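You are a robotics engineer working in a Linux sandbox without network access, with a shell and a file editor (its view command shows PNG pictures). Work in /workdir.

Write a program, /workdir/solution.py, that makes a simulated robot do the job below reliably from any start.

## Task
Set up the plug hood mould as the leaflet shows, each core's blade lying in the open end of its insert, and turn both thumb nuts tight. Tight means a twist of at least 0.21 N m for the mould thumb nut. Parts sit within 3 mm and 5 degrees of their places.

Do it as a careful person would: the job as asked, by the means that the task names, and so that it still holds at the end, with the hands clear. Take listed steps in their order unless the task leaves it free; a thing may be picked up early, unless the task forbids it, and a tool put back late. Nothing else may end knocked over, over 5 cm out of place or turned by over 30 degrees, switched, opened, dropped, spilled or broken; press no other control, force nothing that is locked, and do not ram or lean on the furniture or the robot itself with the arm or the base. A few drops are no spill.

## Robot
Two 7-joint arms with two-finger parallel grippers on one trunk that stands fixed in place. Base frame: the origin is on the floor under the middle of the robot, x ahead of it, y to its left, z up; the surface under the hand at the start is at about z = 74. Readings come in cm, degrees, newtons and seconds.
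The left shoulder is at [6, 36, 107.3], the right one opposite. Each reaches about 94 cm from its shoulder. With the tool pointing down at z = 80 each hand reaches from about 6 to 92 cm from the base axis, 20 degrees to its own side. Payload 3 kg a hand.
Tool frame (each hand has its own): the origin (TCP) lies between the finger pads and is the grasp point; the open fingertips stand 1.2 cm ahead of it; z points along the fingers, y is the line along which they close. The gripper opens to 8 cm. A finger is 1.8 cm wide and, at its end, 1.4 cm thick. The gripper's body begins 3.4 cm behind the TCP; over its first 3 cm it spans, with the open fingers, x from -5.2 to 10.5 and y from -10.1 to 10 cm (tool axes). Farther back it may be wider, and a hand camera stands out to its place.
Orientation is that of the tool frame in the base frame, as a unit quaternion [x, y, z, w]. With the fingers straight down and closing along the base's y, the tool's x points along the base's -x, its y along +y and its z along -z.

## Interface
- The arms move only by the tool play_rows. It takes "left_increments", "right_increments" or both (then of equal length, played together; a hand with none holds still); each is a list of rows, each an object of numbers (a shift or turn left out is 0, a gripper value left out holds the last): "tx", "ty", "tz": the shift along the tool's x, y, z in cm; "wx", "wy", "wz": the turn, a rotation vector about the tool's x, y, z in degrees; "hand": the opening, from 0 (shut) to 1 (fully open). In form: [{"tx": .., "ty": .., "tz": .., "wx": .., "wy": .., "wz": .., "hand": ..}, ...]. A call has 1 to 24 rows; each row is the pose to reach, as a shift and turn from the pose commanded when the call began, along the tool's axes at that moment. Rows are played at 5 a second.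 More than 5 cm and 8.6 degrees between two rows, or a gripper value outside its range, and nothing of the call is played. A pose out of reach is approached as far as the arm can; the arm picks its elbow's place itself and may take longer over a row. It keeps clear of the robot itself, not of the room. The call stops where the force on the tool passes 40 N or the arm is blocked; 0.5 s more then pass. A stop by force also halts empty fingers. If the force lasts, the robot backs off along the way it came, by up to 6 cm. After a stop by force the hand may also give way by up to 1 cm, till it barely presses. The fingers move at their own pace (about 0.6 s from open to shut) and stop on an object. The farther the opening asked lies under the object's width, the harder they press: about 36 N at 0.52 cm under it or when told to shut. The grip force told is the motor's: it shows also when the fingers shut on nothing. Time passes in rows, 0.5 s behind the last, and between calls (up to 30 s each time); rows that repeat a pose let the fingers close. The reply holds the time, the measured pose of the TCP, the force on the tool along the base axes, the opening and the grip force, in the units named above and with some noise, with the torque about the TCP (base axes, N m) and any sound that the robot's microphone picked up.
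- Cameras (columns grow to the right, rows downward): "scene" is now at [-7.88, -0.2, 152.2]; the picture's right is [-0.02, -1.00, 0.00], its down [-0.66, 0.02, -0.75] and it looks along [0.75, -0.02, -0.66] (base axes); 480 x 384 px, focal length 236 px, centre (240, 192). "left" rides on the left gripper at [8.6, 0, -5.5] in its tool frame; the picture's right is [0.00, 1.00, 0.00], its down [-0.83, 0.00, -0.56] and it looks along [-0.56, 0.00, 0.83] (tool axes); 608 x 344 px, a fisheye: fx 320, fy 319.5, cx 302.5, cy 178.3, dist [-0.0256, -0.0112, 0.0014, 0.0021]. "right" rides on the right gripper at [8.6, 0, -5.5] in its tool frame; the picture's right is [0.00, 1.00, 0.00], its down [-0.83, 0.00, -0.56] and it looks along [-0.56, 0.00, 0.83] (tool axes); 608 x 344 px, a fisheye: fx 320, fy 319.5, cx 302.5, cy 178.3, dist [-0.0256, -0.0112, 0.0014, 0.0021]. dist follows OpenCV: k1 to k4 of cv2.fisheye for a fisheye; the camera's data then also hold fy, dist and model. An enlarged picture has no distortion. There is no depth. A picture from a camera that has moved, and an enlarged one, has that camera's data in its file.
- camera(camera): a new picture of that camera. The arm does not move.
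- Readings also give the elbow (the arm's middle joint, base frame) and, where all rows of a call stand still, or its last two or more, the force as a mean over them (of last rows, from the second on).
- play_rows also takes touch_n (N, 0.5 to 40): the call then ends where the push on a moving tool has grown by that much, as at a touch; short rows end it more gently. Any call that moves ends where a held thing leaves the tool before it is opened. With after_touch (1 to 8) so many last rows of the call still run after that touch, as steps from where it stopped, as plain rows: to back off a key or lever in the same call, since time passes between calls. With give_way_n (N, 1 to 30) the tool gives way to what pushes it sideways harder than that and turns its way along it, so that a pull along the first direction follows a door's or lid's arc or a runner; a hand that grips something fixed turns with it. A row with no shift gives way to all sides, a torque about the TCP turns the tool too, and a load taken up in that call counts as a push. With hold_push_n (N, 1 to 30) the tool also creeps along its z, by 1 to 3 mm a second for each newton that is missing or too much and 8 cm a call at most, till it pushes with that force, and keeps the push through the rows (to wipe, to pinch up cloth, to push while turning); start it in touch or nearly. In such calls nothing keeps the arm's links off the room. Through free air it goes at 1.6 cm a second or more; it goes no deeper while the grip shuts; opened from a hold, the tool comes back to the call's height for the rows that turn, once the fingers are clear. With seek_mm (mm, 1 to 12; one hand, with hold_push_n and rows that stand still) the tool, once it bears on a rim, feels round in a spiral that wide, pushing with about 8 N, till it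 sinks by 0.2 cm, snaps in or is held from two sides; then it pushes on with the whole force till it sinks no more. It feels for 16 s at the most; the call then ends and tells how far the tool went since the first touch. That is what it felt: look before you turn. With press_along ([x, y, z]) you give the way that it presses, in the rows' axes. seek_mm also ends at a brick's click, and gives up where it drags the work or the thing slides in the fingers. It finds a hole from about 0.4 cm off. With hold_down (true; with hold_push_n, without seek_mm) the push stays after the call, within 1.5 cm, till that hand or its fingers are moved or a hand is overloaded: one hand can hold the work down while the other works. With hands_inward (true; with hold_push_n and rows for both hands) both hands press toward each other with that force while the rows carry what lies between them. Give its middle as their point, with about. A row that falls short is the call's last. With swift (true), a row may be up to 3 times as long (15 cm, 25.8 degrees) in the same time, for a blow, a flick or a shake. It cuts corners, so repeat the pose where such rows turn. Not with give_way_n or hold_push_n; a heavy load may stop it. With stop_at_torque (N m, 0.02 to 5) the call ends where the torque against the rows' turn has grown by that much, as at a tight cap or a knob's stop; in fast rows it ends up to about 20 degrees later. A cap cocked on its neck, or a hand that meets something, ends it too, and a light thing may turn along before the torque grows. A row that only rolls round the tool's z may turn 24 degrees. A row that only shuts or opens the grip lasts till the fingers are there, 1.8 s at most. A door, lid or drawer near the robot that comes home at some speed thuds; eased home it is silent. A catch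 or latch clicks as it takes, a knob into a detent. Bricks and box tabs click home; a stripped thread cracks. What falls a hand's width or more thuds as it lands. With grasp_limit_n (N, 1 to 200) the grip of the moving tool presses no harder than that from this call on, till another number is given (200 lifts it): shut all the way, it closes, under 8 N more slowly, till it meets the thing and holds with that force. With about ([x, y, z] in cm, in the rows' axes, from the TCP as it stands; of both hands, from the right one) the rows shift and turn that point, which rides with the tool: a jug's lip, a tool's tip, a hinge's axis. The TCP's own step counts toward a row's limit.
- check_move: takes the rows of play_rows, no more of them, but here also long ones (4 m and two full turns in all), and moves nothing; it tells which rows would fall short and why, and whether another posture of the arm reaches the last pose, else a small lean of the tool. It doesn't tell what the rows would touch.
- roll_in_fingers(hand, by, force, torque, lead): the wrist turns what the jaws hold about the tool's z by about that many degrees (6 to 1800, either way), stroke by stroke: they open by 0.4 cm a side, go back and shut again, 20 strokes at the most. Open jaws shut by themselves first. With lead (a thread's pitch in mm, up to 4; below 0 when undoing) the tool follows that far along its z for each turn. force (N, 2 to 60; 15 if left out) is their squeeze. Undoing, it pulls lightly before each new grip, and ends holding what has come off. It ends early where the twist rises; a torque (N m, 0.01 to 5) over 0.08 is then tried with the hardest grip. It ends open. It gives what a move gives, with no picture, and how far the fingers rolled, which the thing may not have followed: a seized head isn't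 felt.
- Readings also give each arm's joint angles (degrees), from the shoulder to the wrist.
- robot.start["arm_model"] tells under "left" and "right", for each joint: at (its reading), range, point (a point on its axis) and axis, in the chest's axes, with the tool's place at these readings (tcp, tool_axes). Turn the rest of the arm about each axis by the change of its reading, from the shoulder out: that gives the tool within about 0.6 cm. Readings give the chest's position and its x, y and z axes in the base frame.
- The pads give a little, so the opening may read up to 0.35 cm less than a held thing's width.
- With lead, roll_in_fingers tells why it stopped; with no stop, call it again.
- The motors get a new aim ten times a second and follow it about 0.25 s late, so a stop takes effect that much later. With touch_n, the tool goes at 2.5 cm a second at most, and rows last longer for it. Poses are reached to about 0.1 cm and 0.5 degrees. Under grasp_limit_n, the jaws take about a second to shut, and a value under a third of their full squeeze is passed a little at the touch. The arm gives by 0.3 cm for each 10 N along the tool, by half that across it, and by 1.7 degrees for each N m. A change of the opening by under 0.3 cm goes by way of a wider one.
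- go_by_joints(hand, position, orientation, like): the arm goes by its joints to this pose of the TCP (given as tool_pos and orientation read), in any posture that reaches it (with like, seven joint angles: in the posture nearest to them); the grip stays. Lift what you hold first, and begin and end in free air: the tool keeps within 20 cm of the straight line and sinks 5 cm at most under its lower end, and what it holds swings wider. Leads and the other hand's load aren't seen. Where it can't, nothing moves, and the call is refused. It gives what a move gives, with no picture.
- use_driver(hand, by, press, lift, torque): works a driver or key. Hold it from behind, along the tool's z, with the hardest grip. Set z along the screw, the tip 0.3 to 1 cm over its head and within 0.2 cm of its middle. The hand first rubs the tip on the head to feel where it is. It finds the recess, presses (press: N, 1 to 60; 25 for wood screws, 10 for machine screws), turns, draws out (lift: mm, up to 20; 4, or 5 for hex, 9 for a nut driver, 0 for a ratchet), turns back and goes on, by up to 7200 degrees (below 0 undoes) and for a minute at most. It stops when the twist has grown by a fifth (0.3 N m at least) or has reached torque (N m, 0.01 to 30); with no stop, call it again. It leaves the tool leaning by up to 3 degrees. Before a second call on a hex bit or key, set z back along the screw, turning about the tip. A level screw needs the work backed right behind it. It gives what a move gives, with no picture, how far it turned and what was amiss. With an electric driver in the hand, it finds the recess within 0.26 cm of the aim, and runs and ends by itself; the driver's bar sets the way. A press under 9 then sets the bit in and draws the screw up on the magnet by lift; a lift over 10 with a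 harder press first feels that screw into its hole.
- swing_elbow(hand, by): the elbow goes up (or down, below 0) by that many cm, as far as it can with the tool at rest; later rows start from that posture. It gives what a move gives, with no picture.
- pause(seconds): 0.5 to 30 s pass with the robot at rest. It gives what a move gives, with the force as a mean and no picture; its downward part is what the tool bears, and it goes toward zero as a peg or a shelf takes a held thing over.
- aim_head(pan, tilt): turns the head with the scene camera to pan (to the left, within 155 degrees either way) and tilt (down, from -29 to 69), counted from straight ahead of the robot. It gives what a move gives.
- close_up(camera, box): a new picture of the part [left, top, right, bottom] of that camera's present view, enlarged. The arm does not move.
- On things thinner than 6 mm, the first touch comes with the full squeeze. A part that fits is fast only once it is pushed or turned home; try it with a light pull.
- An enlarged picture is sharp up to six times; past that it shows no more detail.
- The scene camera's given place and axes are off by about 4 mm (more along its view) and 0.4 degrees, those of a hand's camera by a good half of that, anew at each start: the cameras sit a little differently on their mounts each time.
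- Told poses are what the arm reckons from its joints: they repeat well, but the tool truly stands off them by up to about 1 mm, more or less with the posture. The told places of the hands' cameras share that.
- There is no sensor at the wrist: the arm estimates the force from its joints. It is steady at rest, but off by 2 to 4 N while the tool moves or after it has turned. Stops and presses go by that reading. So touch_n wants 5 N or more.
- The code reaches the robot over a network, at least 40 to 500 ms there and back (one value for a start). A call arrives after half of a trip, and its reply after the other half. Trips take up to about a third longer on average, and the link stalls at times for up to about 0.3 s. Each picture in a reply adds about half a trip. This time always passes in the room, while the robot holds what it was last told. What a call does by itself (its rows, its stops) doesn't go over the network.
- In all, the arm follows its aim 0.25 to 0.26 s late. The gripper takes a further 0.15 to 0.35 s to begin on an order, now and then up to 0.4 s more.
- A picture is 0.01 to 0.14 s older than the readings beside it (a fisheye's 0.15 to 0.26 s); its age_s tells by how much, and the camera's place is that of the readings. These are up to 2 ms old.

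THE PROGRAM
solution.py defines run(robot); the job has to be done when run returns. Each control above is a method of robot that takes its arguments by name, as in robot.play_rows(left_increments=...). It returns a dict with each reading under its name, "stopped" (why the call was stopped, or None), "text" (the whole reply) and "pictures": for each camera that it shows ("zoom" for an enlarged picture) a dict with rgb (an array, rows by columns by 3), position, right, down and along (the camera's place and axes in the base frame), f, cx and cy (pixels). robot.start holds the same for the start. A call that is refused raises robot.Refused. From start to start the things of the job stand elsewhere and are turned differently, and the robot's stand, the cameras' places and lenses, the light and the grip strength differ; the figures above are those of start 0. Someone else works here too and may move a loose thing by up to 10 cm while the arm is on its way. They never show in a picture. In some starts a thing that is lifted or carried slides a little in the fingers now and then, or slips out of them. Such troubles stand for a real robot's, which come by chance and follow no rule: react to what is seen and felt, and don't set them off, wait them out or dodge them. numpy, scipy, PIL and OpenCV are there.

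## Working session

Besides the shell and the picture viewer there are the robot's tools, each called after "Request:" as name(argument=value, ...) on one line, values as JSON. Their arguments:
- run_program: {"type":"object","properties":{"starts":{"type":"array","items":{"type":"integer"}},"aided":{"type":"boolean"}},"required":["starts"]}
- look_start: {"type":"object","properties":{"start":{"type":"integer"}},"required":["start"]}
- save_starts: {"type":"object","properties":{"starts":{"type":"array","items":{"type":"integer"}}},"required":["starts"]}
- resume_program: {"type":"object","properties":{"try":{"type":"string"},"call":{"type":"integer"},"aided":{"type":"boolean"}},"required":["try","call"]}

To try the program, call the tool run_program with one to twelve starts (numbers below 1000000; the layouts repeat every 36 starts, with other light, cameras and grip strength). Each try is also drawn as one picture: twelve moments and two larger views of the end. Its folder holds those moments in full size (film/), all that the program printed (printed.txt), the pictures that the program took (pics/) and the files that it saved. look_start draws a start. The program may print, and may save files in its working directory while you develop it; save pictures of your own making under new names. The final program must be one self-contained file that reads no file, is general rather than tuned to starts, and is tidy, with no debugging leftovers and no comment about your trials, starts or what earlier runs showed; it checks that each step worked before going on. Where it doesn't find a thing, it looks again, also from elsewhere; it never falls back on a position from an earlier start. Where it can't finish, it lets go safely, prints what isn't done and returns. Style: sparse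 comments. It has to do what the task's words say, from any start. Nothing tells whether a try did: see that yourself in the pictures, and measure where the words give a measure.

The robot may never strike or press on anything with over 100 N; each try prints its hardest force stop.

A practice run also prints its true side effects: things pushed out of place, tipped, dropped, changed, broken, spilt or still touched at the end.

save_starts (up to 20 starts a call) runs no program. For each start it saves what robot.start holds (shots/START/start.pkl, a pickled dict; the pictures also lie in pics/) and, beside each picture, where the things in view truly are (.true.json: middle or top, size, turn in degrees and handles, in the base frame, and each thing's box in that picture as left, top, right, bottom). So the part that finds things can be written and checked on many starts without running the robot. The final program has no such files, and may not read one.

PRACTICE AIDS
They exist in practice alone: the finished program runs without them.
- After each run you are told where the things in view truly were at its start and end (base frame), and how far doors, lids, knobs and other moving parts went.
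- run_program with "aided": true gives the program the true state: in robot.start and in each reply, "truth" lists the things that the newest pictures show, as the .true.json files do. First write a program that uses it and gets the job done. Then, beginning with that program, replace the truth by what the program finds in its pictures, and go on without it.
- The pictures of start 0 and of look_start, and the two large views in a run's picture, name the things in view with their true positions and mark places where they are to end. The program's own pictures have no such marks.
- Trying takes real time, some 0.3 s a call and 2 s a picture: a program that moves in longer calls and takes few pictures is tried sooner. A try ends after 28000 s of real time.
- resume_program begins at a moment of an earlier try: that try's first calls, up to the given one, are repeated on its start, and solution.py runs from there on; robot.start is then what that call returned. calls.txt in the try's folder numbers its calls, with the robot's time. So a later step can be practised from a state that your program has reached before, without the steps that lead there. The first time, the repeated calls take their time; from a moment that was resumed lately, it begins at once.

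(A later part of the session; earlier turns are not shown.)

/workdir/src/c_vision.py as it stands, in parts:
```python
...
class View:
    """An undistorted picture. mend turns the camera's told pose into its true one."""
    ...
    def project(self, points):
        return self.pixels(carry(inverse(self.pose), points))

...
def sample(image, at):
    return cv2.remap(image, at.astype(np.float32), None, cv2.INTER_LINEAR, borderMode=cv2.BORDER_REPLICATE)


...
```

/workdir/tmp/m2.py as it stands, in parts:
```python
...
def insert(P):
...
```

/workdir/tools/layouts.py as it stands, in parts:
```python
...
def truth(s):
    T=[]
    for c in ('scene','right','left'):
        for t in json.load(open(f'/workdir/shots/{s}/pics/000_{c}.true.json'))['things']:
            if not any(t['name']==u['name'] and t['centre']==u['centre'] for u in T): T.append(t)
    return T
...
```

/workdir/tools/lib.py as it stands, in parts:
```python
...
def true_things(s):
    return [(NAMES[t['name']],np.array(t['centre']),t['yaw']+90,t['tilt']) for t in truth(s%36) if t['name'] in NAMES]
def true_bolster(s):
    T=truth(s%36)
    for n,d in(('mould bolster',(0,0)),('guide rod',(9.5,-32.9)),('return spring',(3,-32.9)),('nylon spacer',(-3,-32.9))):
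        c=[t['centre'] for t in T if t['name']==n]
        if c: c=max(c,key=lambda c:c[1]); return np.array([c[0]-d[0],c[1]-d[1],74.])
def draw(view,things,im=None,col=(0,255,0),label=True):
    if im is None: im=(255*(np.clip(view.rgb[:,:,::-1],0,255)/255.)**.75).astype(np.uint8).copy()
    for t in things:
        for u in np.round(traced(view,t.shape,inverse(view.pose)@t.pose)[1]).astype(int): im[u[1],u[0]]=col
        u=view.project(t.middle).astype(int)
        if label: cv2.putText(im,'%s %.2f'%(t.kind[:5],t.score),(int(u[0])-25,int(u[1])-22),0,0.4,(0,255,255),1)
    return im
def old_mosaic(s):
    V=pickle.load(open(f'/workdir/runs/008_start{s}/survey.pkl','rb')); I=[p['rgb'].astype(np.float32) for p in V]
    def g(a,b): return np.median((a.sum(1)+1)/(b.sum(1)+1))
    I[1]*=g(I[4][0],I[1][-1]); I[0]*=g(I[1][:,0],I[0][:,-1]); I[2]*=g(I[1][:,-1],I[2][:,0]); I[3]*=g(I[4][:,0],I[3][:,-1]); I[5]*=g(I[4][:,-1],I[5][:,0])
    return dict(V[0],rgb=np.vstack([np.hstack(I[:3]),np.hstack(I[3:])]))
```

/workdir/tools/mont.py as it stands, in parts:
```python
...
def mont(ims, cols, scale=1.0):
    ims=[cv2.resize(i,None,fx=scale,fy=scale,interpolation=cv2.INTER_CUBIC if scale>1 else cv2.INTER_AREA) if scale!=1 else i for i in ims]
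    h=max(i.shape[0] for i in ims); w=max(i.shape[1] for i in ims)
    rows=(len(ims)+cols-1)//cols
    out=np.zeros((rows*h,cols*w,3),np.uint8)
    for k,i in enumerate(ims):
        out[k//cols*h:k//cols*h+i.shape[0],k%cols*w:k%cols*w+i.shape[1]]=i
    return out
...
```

```bash
cd /workdir && cat tmp/t2.py solution.py tools/layouts.py tools/mont.py; python3 -c "
import pickle
d=pickle.load(open('shots/0/start.pkl','rb'))
print(d.keys()); print(d['arm_model']); print({k:(v if k!='rgb' else v.shape) for k,v in d['pictures']['right'].items()})
"; python3 -c "
import sys; sys.path.insert(0,'tools')
from layouts import truth
for t in truth(0): print(t)
"
```

```text
exec(open('/workdir/tools/bundle.py').read())
C=pickle.load(open('/workdir/tmp/cam0.pkl','rb'))
def b(P): return Shape(.2).box(-P['a'],P['a'],-P['b'],P['b'],0,P['h']).ring(P['r'],P['h']),shift(P['x'],P['y'],74)
for h,a,x in((1.8,2.2,82.2),(1.4,2.5,82.5)):
    bundle([V[i][5] for i in(2,4)],dict(a=a,b=2.5,h=h,r=.75,x=x,y=-20.6),b,[8,6,4,3,2],{},C)
exec(open('/workdir/tools/lib.py').read())
ims=[]
for s in (0,1,2,3,4,6,8,9):
    v=View(old_mosaic(s)); hsv=cv2.cvtColor(cv2.GaussianBlur(v.rgb,(0,0),1),cv2.COLOR_RGB2HSV)
    B=true_bolster(s); tb=np.median(sample(hsv,v.project(B+np.c_[np.full(20,-18),np.linspace(-20,20,20),np.zeros(20)])[None])[0],axis=0)
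    lf=np.percentile(sample(hsv,v.project(B+np.c_[np.full(50,25.5),np.linspace(-15,15,50),np.full(50,2)])[None])[0],70,axis=0)
    print(tb,lf)
    m=((hsv[...,1]<.22)&(hsv[...,2]>.8*tb[2])).astype(np.uint8)
    ims.append(cv2.cvtColor(m[:400]*255,cv2.COLOR_GRAY2BGR))
cv2.imwrite('/workdir/tmp/a.png',mont(ims,2,.4))
import numpy as np, pickle
def run(robot):
    for h,s in(('right',-1),('left',1)):
        robot.go_by_joints(hand=h,position=[36,50*s,108],orientation=[0,1,0,0],like=[-20,-30,0,150,0,60,-20])
    robot.aim_head(pan=0,tilt=46)
    p=robot.start['pictures']['scene']; out=[]
    w,h=480*p['f']/1080,384*p['f']/1080
    for j in(-1,0):
        for i in(-1.5,-.5,.5):
            l,t=p['cx']+i*w,p['cy']+j*h
            out.append(robot.close_up(camera='scene',box=[l,t,l+w,t+h])['pictures']['zoom'])
    pickle.dump(out,open('survey.pkl','wb'))
import json,glob,pickle,numpy as np
def truth(s):
    T=[]
    for c in ('scene','right','left'):
        for t in json.load(open(f'/workdir/shots/{s}/pics/000_{c}.true.json'))['things']:
            if not any(t['name']==u['name'] and t['centre']==u['centre'] for u in T): T.append(t)
    return T
if __name__=='__main__':
  for s in list(range(38))+[72,73]:
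    T=truth(s)
    d=pickle.load(open(f'shots/{s}/start.pkl','rb'))
    print(s,len(T),d['head pan, tilt'],d['left_tool_pos'],d['right_tool_pos'],d['chest position'],d['pictures']['scene']['f'],d['pictures']['left']['f'],d['pictures']['right']['f'], [(t['centre'],t['yaw']) for t in T if 'bolster' in t['name'] or 'top plate' in t['name']])
  import collections
  A=collections.defaultdict(list)
  for s in range(36):
    for t in truth(s): A[t['name']].append(t['centre']+[t['yaw'],t['tilt']]+t['size'])
  for k,v in A.items():
    v=np.array(v); print(k,len(v),v.min(0),v.max(0))
import sys, cv2, numpy as np
def mont(ims, cols, scale=1.0):
    ims=[cv2.resize(i,None,fx=scale,fy=scale,interpolation=cv2.INTER_CUBIC if scale>1 else cv2.INTER_AREA) if scale!=1 else i for i in ims]
    h=max(i.shape[0] for i in ims); w=max(i.shape[1] for i in ims)
    rows=(len(ims)+cols-1)//cols
    out=np.zeros((rows*h,cols*w,3),np.uint8)
    for k,i in enumerate(ims):
        out[k//cols*h:k//cols*h+i.shape[0],k%cols*w:k%cols*w+i.shape[1]]=i
    return out
if __name__=='__main__':
    out,cols,scale=sys.argv[1],int(sys.argv[2]),float(sys.argv[3])
    cv2.imwrite(out,mont([cv2.imread(f) for f in sys.argv[4:]],cols,scale))
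dict_keys(['stopped', 'text', 'time_s', 'left_tool_pos', 'left_orientation', 'left_contact_force', 'left_wrist_torque', 'left_gripper_width', 'left_gripper_force', 'left_joint angles', 'left_elbow', 'right_tool_pos', 'right_orientation', 'right_contact_force', 'right_wrist_torque', 'right_gripper_width', 'right_gripper_force', 'right_joint angles', 'right_elbow', 'chest position', 'chest axes', 'head pan, tilt', 'pictures', 'arm_model'])
{'left': {'at': [4.08, -18.23, 4.9, 149.8, 2.06, 48.41, 7.31], 'range': [[-164.0, 164.0], [-99.0, 99.0], [-164.0, 164.0], [6.0, 174.0], [-164.0, 164.0], [-33.0, 179.0], [-209.0, 119.0]], 'point': [[6.0, 36.0, 0.0], [6.0, 36.0, 0.0], [-3.86, 36.7, 30.01], [3.88, 35.45, 32.59], [37.74, 30.77, 13.25], [37.74, 30.77, 13.25], [46.47, 29.64, 2.55]], 'axis': [[0.0, 0.0, -1.0], [0.0711, 0.9975, 0.0], [0.3121, -0.0223, -0.9498], [0.1518, 0.9881, 0.0267], [-0.7415, 0.0959, 0.664], [0.1282, 0.9918, -0.0002], [0.0003, 0.0002, 1.0]], 'slides': [False, False, False, False, False, False, False], 'tcp': [46.46, 29.63, -7.45], 'tool_axes': [[-1.0, 0.0009, 0.0003], [0.0009, 1.0, -0.0002], [-0.0003, -0.0002, -1.0]]}, 'right': {'at': [24.49, 5.57, 4.75, 122.24, -0.57, 52.2, 29.65], 'range': [[-164.0, 164.0], [-99.0, 99.0], [-164.0, 164.0], [6.0, 174.0], [-164.0, 164.0], [-33.0, 179.0], [-209.0, 119.0]], 'point': [[6.0, -36.0, 0.0], [6.0, -36.0, 0.0], [8.79, -34.73, 31.45], [15.96, -30.71, 30.65], [46.79, -13.31, 13.64], [46.79, -13.31, 13.64], [54.44, -8.97, 2.94]], 'axis': [[0.0, 0.0, 1.0], [-0.4146, 0.91, 0.0], [0.0884, 0.0403, 0.9953], [-0.4881, 0.8727, 0.008], [0.6873, 0.3901, -0.6128], [-0.4935, 0.8698, 0.0001], [0.0, 0.0002, -1.0]], 'slides': [False, False, False, False, False, False, False], 'tcp': [54.44, -8.97, -7.06], 'tool_axes': [[-1.0, 0.0014,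 0.0], [0.0014, 1.0, 0.0002], [0.0, 0.0002, -1.0]]}}
{'position': array([ 45.89,  -8.96, 105.77]), 'right': array([1.e-03, 1.e+00, 4.e-04]), 'down': array([ 0.8272, -0.0011,  0.5618]), 'along': array([ 5.618e-01, -1.000e-04, -8.272e-01]), 'f': 320.0, 'cx': 302.5, 'cy': 178.3, 'fy': 319.5, 'dist': array([-0.0256, -0.0112,  0.0014,  0.0021]), 'model': 'fisheye', 'age_s': 0.202, 'rgb': (344, 608, 3)}
{'name': 'brass cavity insert', 'centre': [52.1, 13.1, 75.0], 'size': [2.4, 4.0, 2.0], 'yaw': 157.0, 'tilt': 0, 'foot_top_z': [74.0, 76.0], 'box': [195, 234, 207, 243]}
{'name': 'wide core pin', 'centre': [58.8, -2.1, 75.6], 'size': [1.6, 5.2, 3.2], 'yaw': 3.0, 'tilt': 0, 'foot_top_z': [74.0, 77.2], 'box': [232, 221, 244, 228]}
{'name': 'copper cavity insert', 'centre': [57.6, 7.9, 75.0], 'size': [2.4, 4.0, 2.0], 'yaw': -95.0, 'tilt': 0, 'foot_top_z': [74.0, 76.0], 'box': [211, 223, 218, 233]}
{'name': 'slim core pin', 'centre': [54.9, -3.3, 75.6], 'size': [1.6, 5.2, 3.2], 'yaw': 177.0, 'tilt': 0, 'foot_top_z': [74.0, 77.2], 'box': [234, 228, 247, 235]}
{'name': 'copper cavity insert', 'centre': [50.4, 5.0, 75.0], 'size': [2.4, 4.0, 2.0], 'yaw': -80.0, 'tilt': 0, 'foot_top_z': [74.0, 76.0], 'box': [217, 236, 224, 247]}
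{'name': 'slim core pin', 'centre': [55.2, -19.5, 75.6], 'size': [1.6, 5.2, 3.2], 'yaw': -109.0, 'tilt': 0, 'foot_top_z': [74.0, 77.2], 'box': [276, 225, 281, 238]}
{'name': 'brass cavity insert', 'centre': [68.3, 19.2, 75.0], 'size': [2.4, 4.0, 2.0], 'yaw': -88.0, 'tilt': 0, 'foot_top_z': [74.0, 76.0], 'box': [188, 206, 194, 215]}
{'name': 'wide core pin', 'centre': [86.9, -12.5, 75.6], 'size': [1.6, 5.2, 3.2], 'yaw': -20.0, 'tilt': 0, 'foot_top_z': [74.0, 77.2]}
{'name': 'guide pin', 'centre': [87.6, 8.6, 76.1], 'size': [1.2, 1.2, 4.2], 'yaw': -31.0, 'tilt': 0, 'foot_top_z': [74.0, 78.2]}
{'name': 'guide pin', 'centre': [93.6, 23.3, 76.1], 'size': [1.2, 1.2, 4.2], 'yaw': -84.0, 'tilt': 0, 'foot_top_z': [74.0, 78.2]}
{'name': 'mould top plate', 'centre': [77.5, -3.6, 74.8], 'size': [25.0, 4.4, 1.6], 'yaw': -88.0, 'tilt': 0, 'foot_top_z': [74.0, 75.6], 'box': [215, 192, 266, 201]}
{'name': 'sprue bush', 'centre': [54.7, -9.6, 75.2], 'size': [2.8, 2.8, 2.5], 'yaw': -174.0, 'tilt': 0, 'foot_top_z': [74.0, 76.5], 'box': [252, 228, 259, 236]}
{'name': 'mould thumb nut', 'centre': [85.0, 31.1, 74.8], 'size': [3.0, 3.0, 1.6], 'yaw': -171.0, 'tilt': 0, 'foot_top_z': [74.0, 75.6]}
{'name': 'mould thumb nut', 'centre': [62.3, -20.6, 74.8], 'size': [3.0, 3.0, 1.6], 'yaw': -65.0, 'tilt': 0, 'foot_top_z': [74.0, 75.6], 'box': [276, 216, 283, 222]}
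{'name': 'mould bolster', 'centre': [68.0, -1.0, 77.6], 'size': [25.0, 9.0, 7.2], 'yaw': -90.0, 'tilt': 0, 'foot_top_z': [74.0, 81.2], 'box': [207, 198, 263, 219]}
{'name': 'nylon spacer', 'centre': [65.0, -33.9, 78.3], 'size': [2.1, 2.1, 2.6], 'yaw': -90.0, 'tilt': 0, 'foot_top_z': [77.0, 79.6], 'box': [306, 206, 312, 213]}
```

View /workdir/start0/pics/000_scene.png

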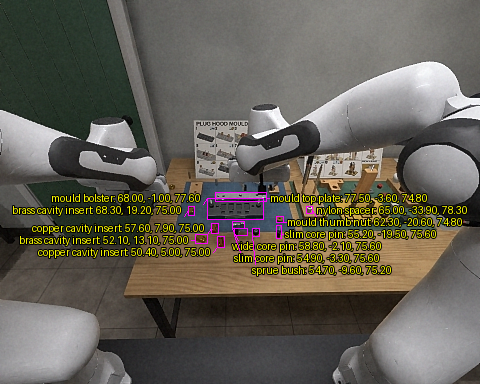

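```bash
cd /workdir && cat > tmp/t3.py <<'E'
exec(open('/workdir/tools/lib.py').read())
v=View(old_mosaic(0)); cv2.imwrite('tmp/a.png',draw(v,[])[40:640,200:1400])
V=pickle.load(open('runs/005_start0/views.pkl','rb'))
for i,u in enumerate(V): print(i,u[0],u[1],u[2],u[3]['right_tool_pos'],u[5]['f'],u[5]['cx'],u[5]['cy'])
E
python3 tmp/t3.py
```

```text
0 bolster 0 0 [65.31, 7.47, 88.06] 705.5 305.8 304.1
1 bolster 0 0 [65.33, -1.02, 88.04] 705.5 303.9 306.2
2 bolster 0 0 [65.3, -9.49, 88.08] 705.1 305.7 303.8
3 bolster 60 0 [65.54, -5.28, 90.36] 425.8 303.1 303.2
4 bolster -60 0 [65.54, 3.25, 90.4] 425.9 304.3 304.5
5 brass 0 34 [56.06, 13.12, 89.67] 1255.4 305.0 305.5
6 brass 90 0 [52.13, 10.39, 86.07] 1107.3 301.1 305.8
7 brass 0 0 [49.43, 13.13, 86.08] 1108.2 306.3 307.3
8 brass 0 -30 [39.77, 13.11, 85.37] 1403.0 301.9 302.6
9 copper 90 0 [57.6, 5.26, 86.02] 1107.3 301.1 308.2
10 copper 0 0 [54.92, 7.94, 86.05] 1107.3 304.1 307.7
11 copper 0 -30 [45.25, 7.92, 85.38] 1403.0 301.9 302.6
12 wide 0 34 [62.75, -2.08, 90.24] 1255.4 306.6 303.6
13 wide 90 0 [58.78, -4.78, 86.62] 1107.3 300.6 300.8
14 wide 0 0 [56.13, -2.07, 86.68] 1107.3 308.5 309.0
15 wide 0 -30 [46.44, -2.15, 86.01] 1401.5 305.4 306.3
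16 slim 0 34 [59.13, -19.5, 90.25] 1256.6 299.6 306.9
17 slim 90 0 [55.24, -22.23, 86.67] 1108.2 302.8 304.3
18 slim 0 0 [52.48, -19.54, 86.67] 1108.2 302.8 303.3
19 slim 0 -30 [42.9, -19.46, 85.99] 1401.5 307.9 303.2
20 bush 0 34 [58.64, -9.6, 89.87] 1255.4 302.7 305.5
21 bush 90 0 [54.72, -12.27, 86.26] 1107.3 305.1 308.2
22 bush 0 0 [52.0, -9.58, 86.22] 1108.2 306.3 302.8
23 bush 0 -30 [42.34, -9.59, 85.57] 1403.0 301.9 306.3
24 nut 0 34 [66.26, -20.57, 89.51] 1254.3 305.8 306.3
25 nut 90 0 [62.31, -23.28, 85.78] 1108.2 302.4 303.8
26 nut 0 0 [59.62, -20.56, 85.86] 1108.2 308.2 304.6
27 nut 0 -30 [49.96, -20.57, 85.17] 1403.0 308.8 307.6
28 pin 0 -30 [75.28, 8.6, 86.49] 1403.0 306.3 304.4
29 leaflet 0 -30 [74.15, 2.03, 101.92] 355.5 304.4 304.3
```

View /workdir/tmp/a.png

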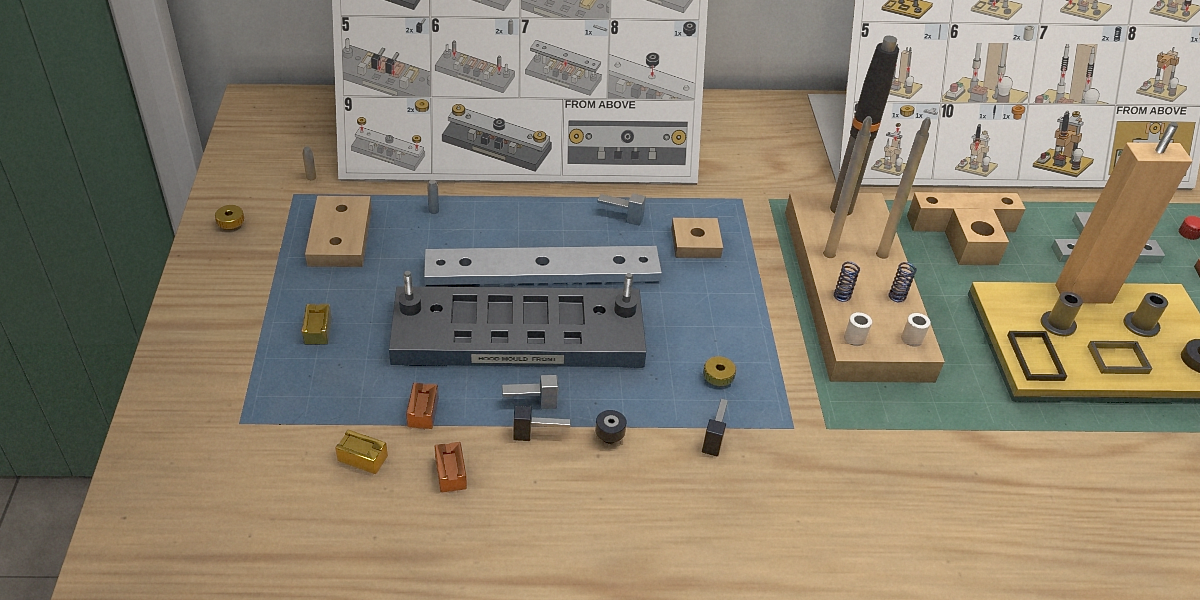

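```bash
cd /workdir && cat > tmp/t3.py <<'E'
exec(open('/workdir/tools/lib.py').read())
V=pickle.load(open('runs/005_start0/views.pkl','rb'))
ims=[V[i][5]['rgb'][:,:,::-1] for i in (1,7,8,10,14,18,22,26)]
cv2.imwrite('tmp/a.png',mont(ims,4,.5))
E
python3 tmp/t3.py; python3 - <<'E'
import sys; sys.path.insert(0,'/workdir/tools')
exec(open('/workdir/tools/lib.py').read())
for s in range(36):
    B=true_bolster(s); T=true_things(s)
    print(s,B[:2],len(T),' '.join('%s(%.0f,%.0f%s)'%(k[:2],*(c-B)[:2],',T%d'%t if t>5 else '') for k,c,y,t in T))
E
```

```text
0 [68. -1.] 14 br(-16,14) wi(-9,-1) co(-10,9) sl(-13,-2) co(-18,6) sl(-13,-18) br(0,20) wi(19,-12) gu(20,10) gu(26,24) to(10,-3) sp(-13,-9) th(17,32) th(-6,-20)
1 [63. -1.] 14 br(-5,27) wi(20,-26) co(2,23) sl(-16,-14) co(-8,16) sl(-13,4) br(4,18) wi(20,-13) gu(-13,-2) gu(8,4) to(13,-0) sp(3,-18) th(21,10) th(21,1)
2 [ 63. -11.] 14 br(6,26) wi(-14,14) co(-1,28) sl(20,-12) co(-8,16) sl(-16,-2) br(6,18) wi(-16,-13) gu(16,26) gu(19,3) to(11,0) sp(5,-17) th(21,9) th(-12,-21)
3 [68. -1.] 14 br(-7,23) wi(-12,8) co(7,27) sl(-16,0) co(-10,18) sl(-10,-10) br(3,20) wi(-21,-7) gu(7,16) gu(7,6) to(13,1) sp(2,-21) th(21,12) th(8,-22)
4 [63. -1.] 14 br(-15,23) wi(-15,-5) co(-2,28) sl(-2,-17) co(-16,11) sl(9,-16) br(1,21) wi(-10,-12) gu(11,32) gu(-8,17) to(10,2) sp(-20,-11) th(16,8) th(18,3)
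5 [ 63. -11.] 14 br(-13,18) wi(-12,-10) co(2,26) sl(-18,2) co(-13,10) sl(-8,-18) br(-2,18) wi(-28,-10) gu(-13,14) gu(2,17) to(13,0) sp(-16,-17) th(21,8) th(-11,0)
6 [ 63. -11.] 14 br(-5,32) wi(-10,-20) co(4,29) sl(-10,-15) co(-15,11) sl(-24,-20) br(4,22) wi(-0,-19) gu(6,16) gu(-1,16) to(10,-2) sp(11,-27,T90) th(19,-0) th(18,10)
7 [63. -6.] 14 br(-6,26) wi(-8,-24) co(2,21) sl(24,-25) co(-13,13) sl(5,-26) br(-9,18) wi(-14,-8) gu(17,-13) gu(18,-6) to(10,-2) sp(20,-20) th(18,2) th(1,-18)
8 [68. -6.] 14 br(-16,20) wi(-16,-4) co(6,25) sl(-17,6) co(-7,18) sl(-15,-15) br(3,17) wi(-9,-7) gu(-4,-17) gu(18,12) to(12,0) sp(8,-23) th(17,28) th(20,-2)
9 [63. -6.] 14 br(-13,24) wi(-4,-20) co(-1,27) sl(4,-20) co(-11,16) sl(19,11) br(2,16) wi(11,-3) gu(9,3) gu(13,27) to(-17,1) sp(20,1) th(9,12) th(14,-12)
10 [63. -6.] 14 br(-10,13) wi(-8,-25) co(1,25) sl(-0,-24) co(-4,17) sl(-14,-8) br(3,18) wi(8,-22) gu(-10,-1) gu(-10,8) to(10,-1) sp(17,-26) th(9,31) th(17,-13)
11 [63. -1.] 14 br(3,30) wi(-22,-0) co(0,23) sl(-9,-6) co(-13,20) sl(1,-23) br(4,17) wi(-12,2) gu(20,29) gu(7,3) to(12,0) sp(21,-14) th(20,-8) th(20,6)
12 [ 63. -11.] 14 br(-8,18) wi(-10,12) co(4,24) sl(-20,10) co(-13,4) sl(-24,-22) br(1,18) wi(7,-20) gu(-14,8) gu(23,-2) to(9,-2) sp(-16,-14) th(18,6) th(16,-11)
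13 [ 63. -11.] 14 br(3,23) wi(17,-8) co(3,28) sl(-16,3) co(-13,13) sl(0,-25) br(-4,16) wi(25,-26) gu(-13,-0) gu(18,5) to(11,-0) sp(-12,-14) th(21,32) th(18,11)
14 [ 63. -11.] 14 br(-5,26) wi(-8,3) co(3,23) sl(-16,0) co(-13,13) sl(22,-2) br(-5,20) wi(7,2) gu(19,6) gu(3,17) to(13,-0) sp(9,-17) th(21,13) th(-12,-11)
15 [63. -1.] 14 br(-15,19) wi(-22,-10) co(1,24) sl(18,-12) co(-7,18) sl(-15,6) br(6,19) wi(-9,11) gu(1,16) gu(7,8) to(12,0) sp(-12,-16) th(19,0) th(-12,-10)
16 [68. -6.] 14 br(-7,25) wi(1,-24) co(3,28) sl(-15,-20) co(-17,12) sl(20,-26) br(5,17) wi(-14,4) gu(-10,2) gu(-10,17) to(12,-0) sp(19,12) th(19,4) th(6,-16)
17 [63. -1.] 14 br(-4,20) wi(3,-20) co(3,23) sl(-13,-7) co(-16,14) sl(-12,1) br(2,17) wi(19,-12) gu(-19,6) gu(17,0) to(12,2) sp(8,-24) th(19,9) th(9,-14)
18 [63. -1.] 14 br(-5,26) wi(-10,-7) co(4,22) sl(10,-25) co(-23,7) sl(-16,4) br(-6,16) wi(19,12) gu(17,-10) gu(-11,8) to(10,-0) sp(2,-25) th(18,5) th(-10,2)
19 [ 63. -11.] 14 br(-6,22) wi(-6,-22) co(2,26) sl(-10,-7) co(-9,14) sl(8,-16) br(1,19) wi(-8,-13) gu(-8,4) gu(17,-0) to(12,1) sp(20,-10) th(20,12) th(10,-26)
20 [63. -6.] 14 br(-7,23) wi(5,-20) co(5,26) sl(-10,-11) co(-2,17) sl(-9,8) br(4,19) wi(-1,-24) gu(-7,3) gu(-20,10) to(12,2) sp(-15,-20) th(19,10) th(19,-2)
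21 [63. -1.] 14 br(-12,16) wi(-10,8) co(-3,17) sl(-19,-27) co(-19,13) sl(-18,-4) br(4,23) wi(-2,-24) gu(19,26) gu(7,-1) to(12,0) sp(20,-12) th(20,-5) th(5,-18)
22 [ 63. -11.] 14 br(-8,27) wi(-6,-25) co(4,24) sl(-25,-10) co(-8,15) sl(21,-25) br(3,19) wi(8,-18) gu(-12,6) gu(-8,-1) to(10,1) sp(-12,-6) th(23,32) th(18,-6)
23 [63. -1.] 14 br(-12,25) wi(-19,-11) co(8,27) sl(24,-26) co(-20,5) sl(-9,-13) br(-0,21) wi(6,-28) gu(7,-10) gu(-1,16) to(12,0) sp(-14,8) th(18,1) th(4,-16)
24 [63. -1.] 14 br(-13,14) wi(-13,8) co(8,26) sl(-14,-18) co(-7,16) sl(-20,-5) br(4,21) wi(0,-21) gu(20,29) gu(21,-2) to(11,0) sp(-11,-0) th(18,9) th(20,-7)
25 [63. -1.] 14 br(-9,12) wi(-3,-20) co(-0,27) sl(-13,-12) co(-15,5) sl(-14,-31) br(0,19) wi(-20,-16) gu(10,18) gu(4,20,T90) to(12,-2) sp(6,-20) th(20,6) th(24,-26)
26 [63. -1.] 14 br(-17,18) wi(20,-6) co(4,26) sl(-14,1) co(-4,18) sl(-19,-16) br(2,18) wi(3,-22) gu(-10,16) gu(22,5) to(12,-0) sp(-9,-18) th(12,32) th(19,9)
27 [63.  9.] 14 br(-1,28) wi(9,-10) co(6,27) sl(-0,-20) co(-4,17) sl(-19,-14) br(6,19) wi(12,-3) gu(1,15) gu(12,27) to(-12,9) sp(18,-9) th(18,2) th(12,13)
28 [68.  9.] 14 br(-6,27) wi(-17,-7) co(1,27) sl(7,-21) co(-10,18) sl(-11,-20) br(5,21) wi(-7,1) gu(-22,23) gu(12,28) to(10,2) sp(18,-11) th(17,4) th(20,-5)
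29 [68. -1.] 14 br(-5,25) wi(-15,-14) co(2,27) sl(3,-21) co(-13,11) sl(-22,-14) br(1,18) wi(-6,-22) gu(10,24,T90) gu(-10,26) to(12,-1) sp(18,5) th(22,27) th(-9,-4)
30 [63. -1.] 14 br(-5,18) wi(5,-20) co(2,26) sl(-11,3) co(-10,11) sl(-11,-6) br(4,16) wi(-9,-12) gu(16,27) gu(16,-10) to(9,-1) sp(18,4) th(18,13) th(-10,-26)
31 [63. -1.] 14 br(-9,22) wi(-9,-7) co(5,24) sl(-9,-16) co(-14,7) sl(19,-11) br(-3,19) wi(1,-21) gu(16,29) gu(-20,9) to(12,0) sp(-22,-8) th(19,7) th(9,-26)
32 [63. -1.] 14 br(-5,26) wi(-4,-19) co(4,27) sl(-15,-12) co(-11,7) sl(-9,-13) br(4,17) wi(-20,-4) gu(19,27) gu(7,10) to(12,0) sp(20,-5) th(19,1) th(-9,-3)
33 [68. -6.] 14 br(-15,20) wi(-10,11) co(2,24) sl(-9,-37) co(-17,7) sl(-21,-2) br(-1,18) wi(-4,-27) gu(20,28) gu(20,-3) to(-10,-11) sp(13,-9) th(9,6) th(-3,-19)
34 [63. -6.] 14 br(-19,14) wi(-17,-34) co(4,26) sl(-1,-18) co(-9,15) sl(-10,1) br(3,18) wi(-25,-18) gu(-8,-7) gu(15,7) to(9,-1) sp(19,-6) th(20,11) th(7,-22)
35 [68. -6.] 14 br(-18,11) wi(-8,-3) co(2,22) sl(-8,-20) co(-16,3) sl(2,-17) br(4,16) wi(26,-28) gu(-14,-4) gu(-8,23) to(15,2) sp(16,-27) th(12,32) th(-9,10)
```

View /workdir/tmp/a.png

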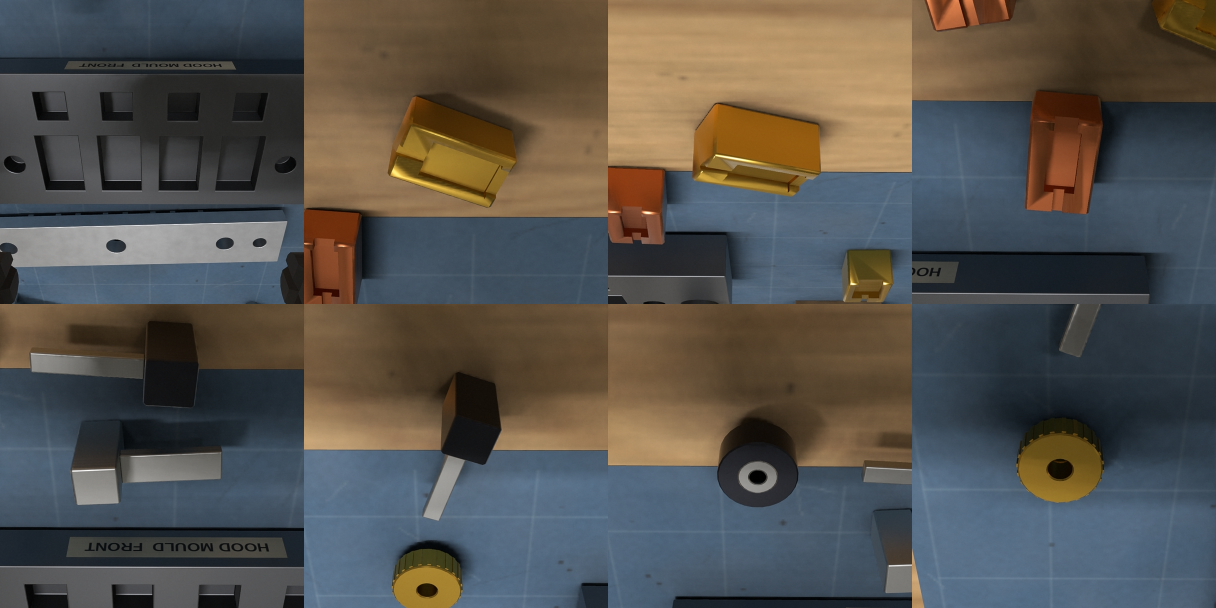

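```bash
cd /workdir && df -h . /tmp | cat; du -sh runs/*0 ; ls runs/005_start0 runs/005_start0/pics | head -30; ls runs/005_start0/pics | wc -l; head -12 runs/005_start0/calls.txt | cut -c1-250; cat > tmp/t3.py <<'E'
exec(open('/workdir/tools/lib.py').read())
P=[pickle.load(open(f'shots/{s}/start.pkl','rb')) for s in range(38)]
for k in('left_tool_pos','right_tool_pos','left_orientation','right_orientation','chest position','head pan, tilt','left_joint angles','right_joint angles'):
    a=np.array([p[k] for p in P]); print(k,a.min(0),a.max(0))
a=np.array([[p['pictures'][c][k] for c in('left','right') for k in('f','cx','cy')] for p in P]); print(a.min(0),a.max(0))
for s in (0,1,3):
    v=View(old_mosaic(s)); B=true_bolster(s); w=v.rgb.min(2)
    for lean in range(6,32,3):
        t=np.linspace(1,20,40); out=[]
        for y0 in np.arange(22,23,.1):
            pts=lambda y:B+np.c_[24.7+t*np.sin(np.radians(lean)),y+0*t,t*np.cos(np.radians(lean))]
            out.append((sample(w,v.project(pts(y0-.12))[None])-sample(w,v.project(pts(y0+.12))[None])).mean())
        print(lean,round(max(out)),end=' | ')
    print()
E
python3 tmp/t3.py
```

```text
Filesystem      Size  Used Avail Use% Mounted on
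/dev/vda        252G  1.7G   80G   3% /
/dev/vda        252G  1.7G   80G   3% /
896K	runs/002_start0
6.6M	runs/004_start0
74M	runs/005_start0
4.6M	runs/006_start0
18M	runs/007_start0
9.2M	runs/008_start0
8.8M	runs/008_start10
runs/005_start0:
calls.txt
film
film.png
pics
printed.txt
solution.py
views.pkl

runs/005_start0/pics:
000_left.json
000_left.png
000_right.json
000_right.png
000_scene.json
000_scene.png
006_right.json
006_right.png
007_zoom.json
007_zoom.png
012_right.json
012_right.png
013_zoom.json
013_zoom.png
018_right.json
018_right.png
019_zoom.json
019_zoom.png
022_right.json
022_right.png
126
1 1.4 s go_by_joints
2 3.6 s go_by_joints
3 4.7 s pause
4 4.8 s camera
5 5.0 s close_up
6 6.5 s go_by_joints
7 7.6 s pause
8 7.7 s camera
9 7.9 s close_up
10 9.1 s go_by_joints
11 10.2 s pause
12 10.3 s camera
left_tool_pos [40.37 16.08 98.36] [ 65.2   37.64 108.92]
right_tool_pos [ 47.4  -31.95  98.36] [ 65.99  -2.87 108.63]
left_orientation [-0.  1. -0. -0.] [0. 1. 0. 0.]
right_orientation [-0.  1.  0. -0.] [0. 1. 0. 0.]
chest position [ -0.03  -0.02 107.28] [  0.02   0.01 107.32]
head pan, tilt [-14.  41.] [ 5.9 50.1]
left_joint angles [ -1.2 -37.   -0.7 109.5  -1.8  47.   -1.8] [ 18.4  16.5   8.6 153.7   3.8  64.   23.1]
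right_joint angles [  5.1 -19.6  -0.9 103.6  -1.3  47.7   4.2] [ 30.   11.8   9.  141.6   3.1  64.7  35. ]
[320.  302.5 178.3 320.  302.5 178.3] [320.  302.5 178.3 320.  302.5 178.3]
6 3 | 9 4 | 12 5 | 15 7 | 18 9 | 21 12 | 24 17 | 27 28 | 30 53 | 
6 0 | 9 -1 | 12 0 | 15 0 | 18 0 | 21 0 | 24 0 | 27 0 | 30 0 | 
6 -1 | 9 -1 | 12 0 | 15 -1 | 18 0 | 21 -1 | 24 -1 | 27 -1 | 30 -1 | 
```

```bash
cd /workdir && cat > tmp/t3.py <<'E'
exec(open('/workdir/tools/lib.py').read())
for s in range(12):
    v=View(old_mosaic(s)); B=true_bolster(s); w=v.rgb.min(2); res=[]
    for lean in range(10,46,1):
        t=np.linspace(1,20,40); out=[]
        for y0 in np.arange(-26,26,.1):
            pts=lambda y:B+np.c_[24.7+t*np.sin(np.radians(lean)),y+0*t,t*np.cos(np.radians(lean))]
            out.append(((sample(w,v.project(pts(y0-.12))[None])-sample(w,v.project(pts(y0+.12))[None])).mean(),y0))
        res.append((max(out)[0]-min(out)[0],lean,max(out)[1],min(out)[1]))
    print(s,np.array(max(res)))
E
python3 tmp/t3.py; python3 - <<'E'
import cv2
a=cv2.imread('/workdir/runs/008_start0/film.png'); print(a.shape)
import os; print(os.listdir('/workdir/runs/008_start0/film'))
E
```

```text
0 [162.3  30.   21.9 -20. ]
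1 [184.41  29.    20.5  -21.3 ]
2 [156.53  29.    21.6  -20.3 ]
3 [180.48  31.    20.8  -21.4 ]
4 [182.71  30.    19.3  -23.1 ]
5 [213.09  29.    21.1  -21.1 ]
6 [171.7  29.   20.7 -21.9]
7 [193.83  29.    21.5  -21.1 ]
8 [174.49  30.    20.9  -21.2 ]
9 [163.52  30.    20.5  -21.6 ]
10 [194.95  30.    21.9  -20.  ]
11 [162.87  29.    20.6  -21.5 ]
(1000, 1280, 3)
['05_6s.png', '01_0s.png', '03_6s.png', '09_7s.png', '04_6s.png', '02_0s.png', '00_0s.png', '07_6s.png', '10_7s.png', '08_6s.png', '06_6s.png', '11_7s.png']
```

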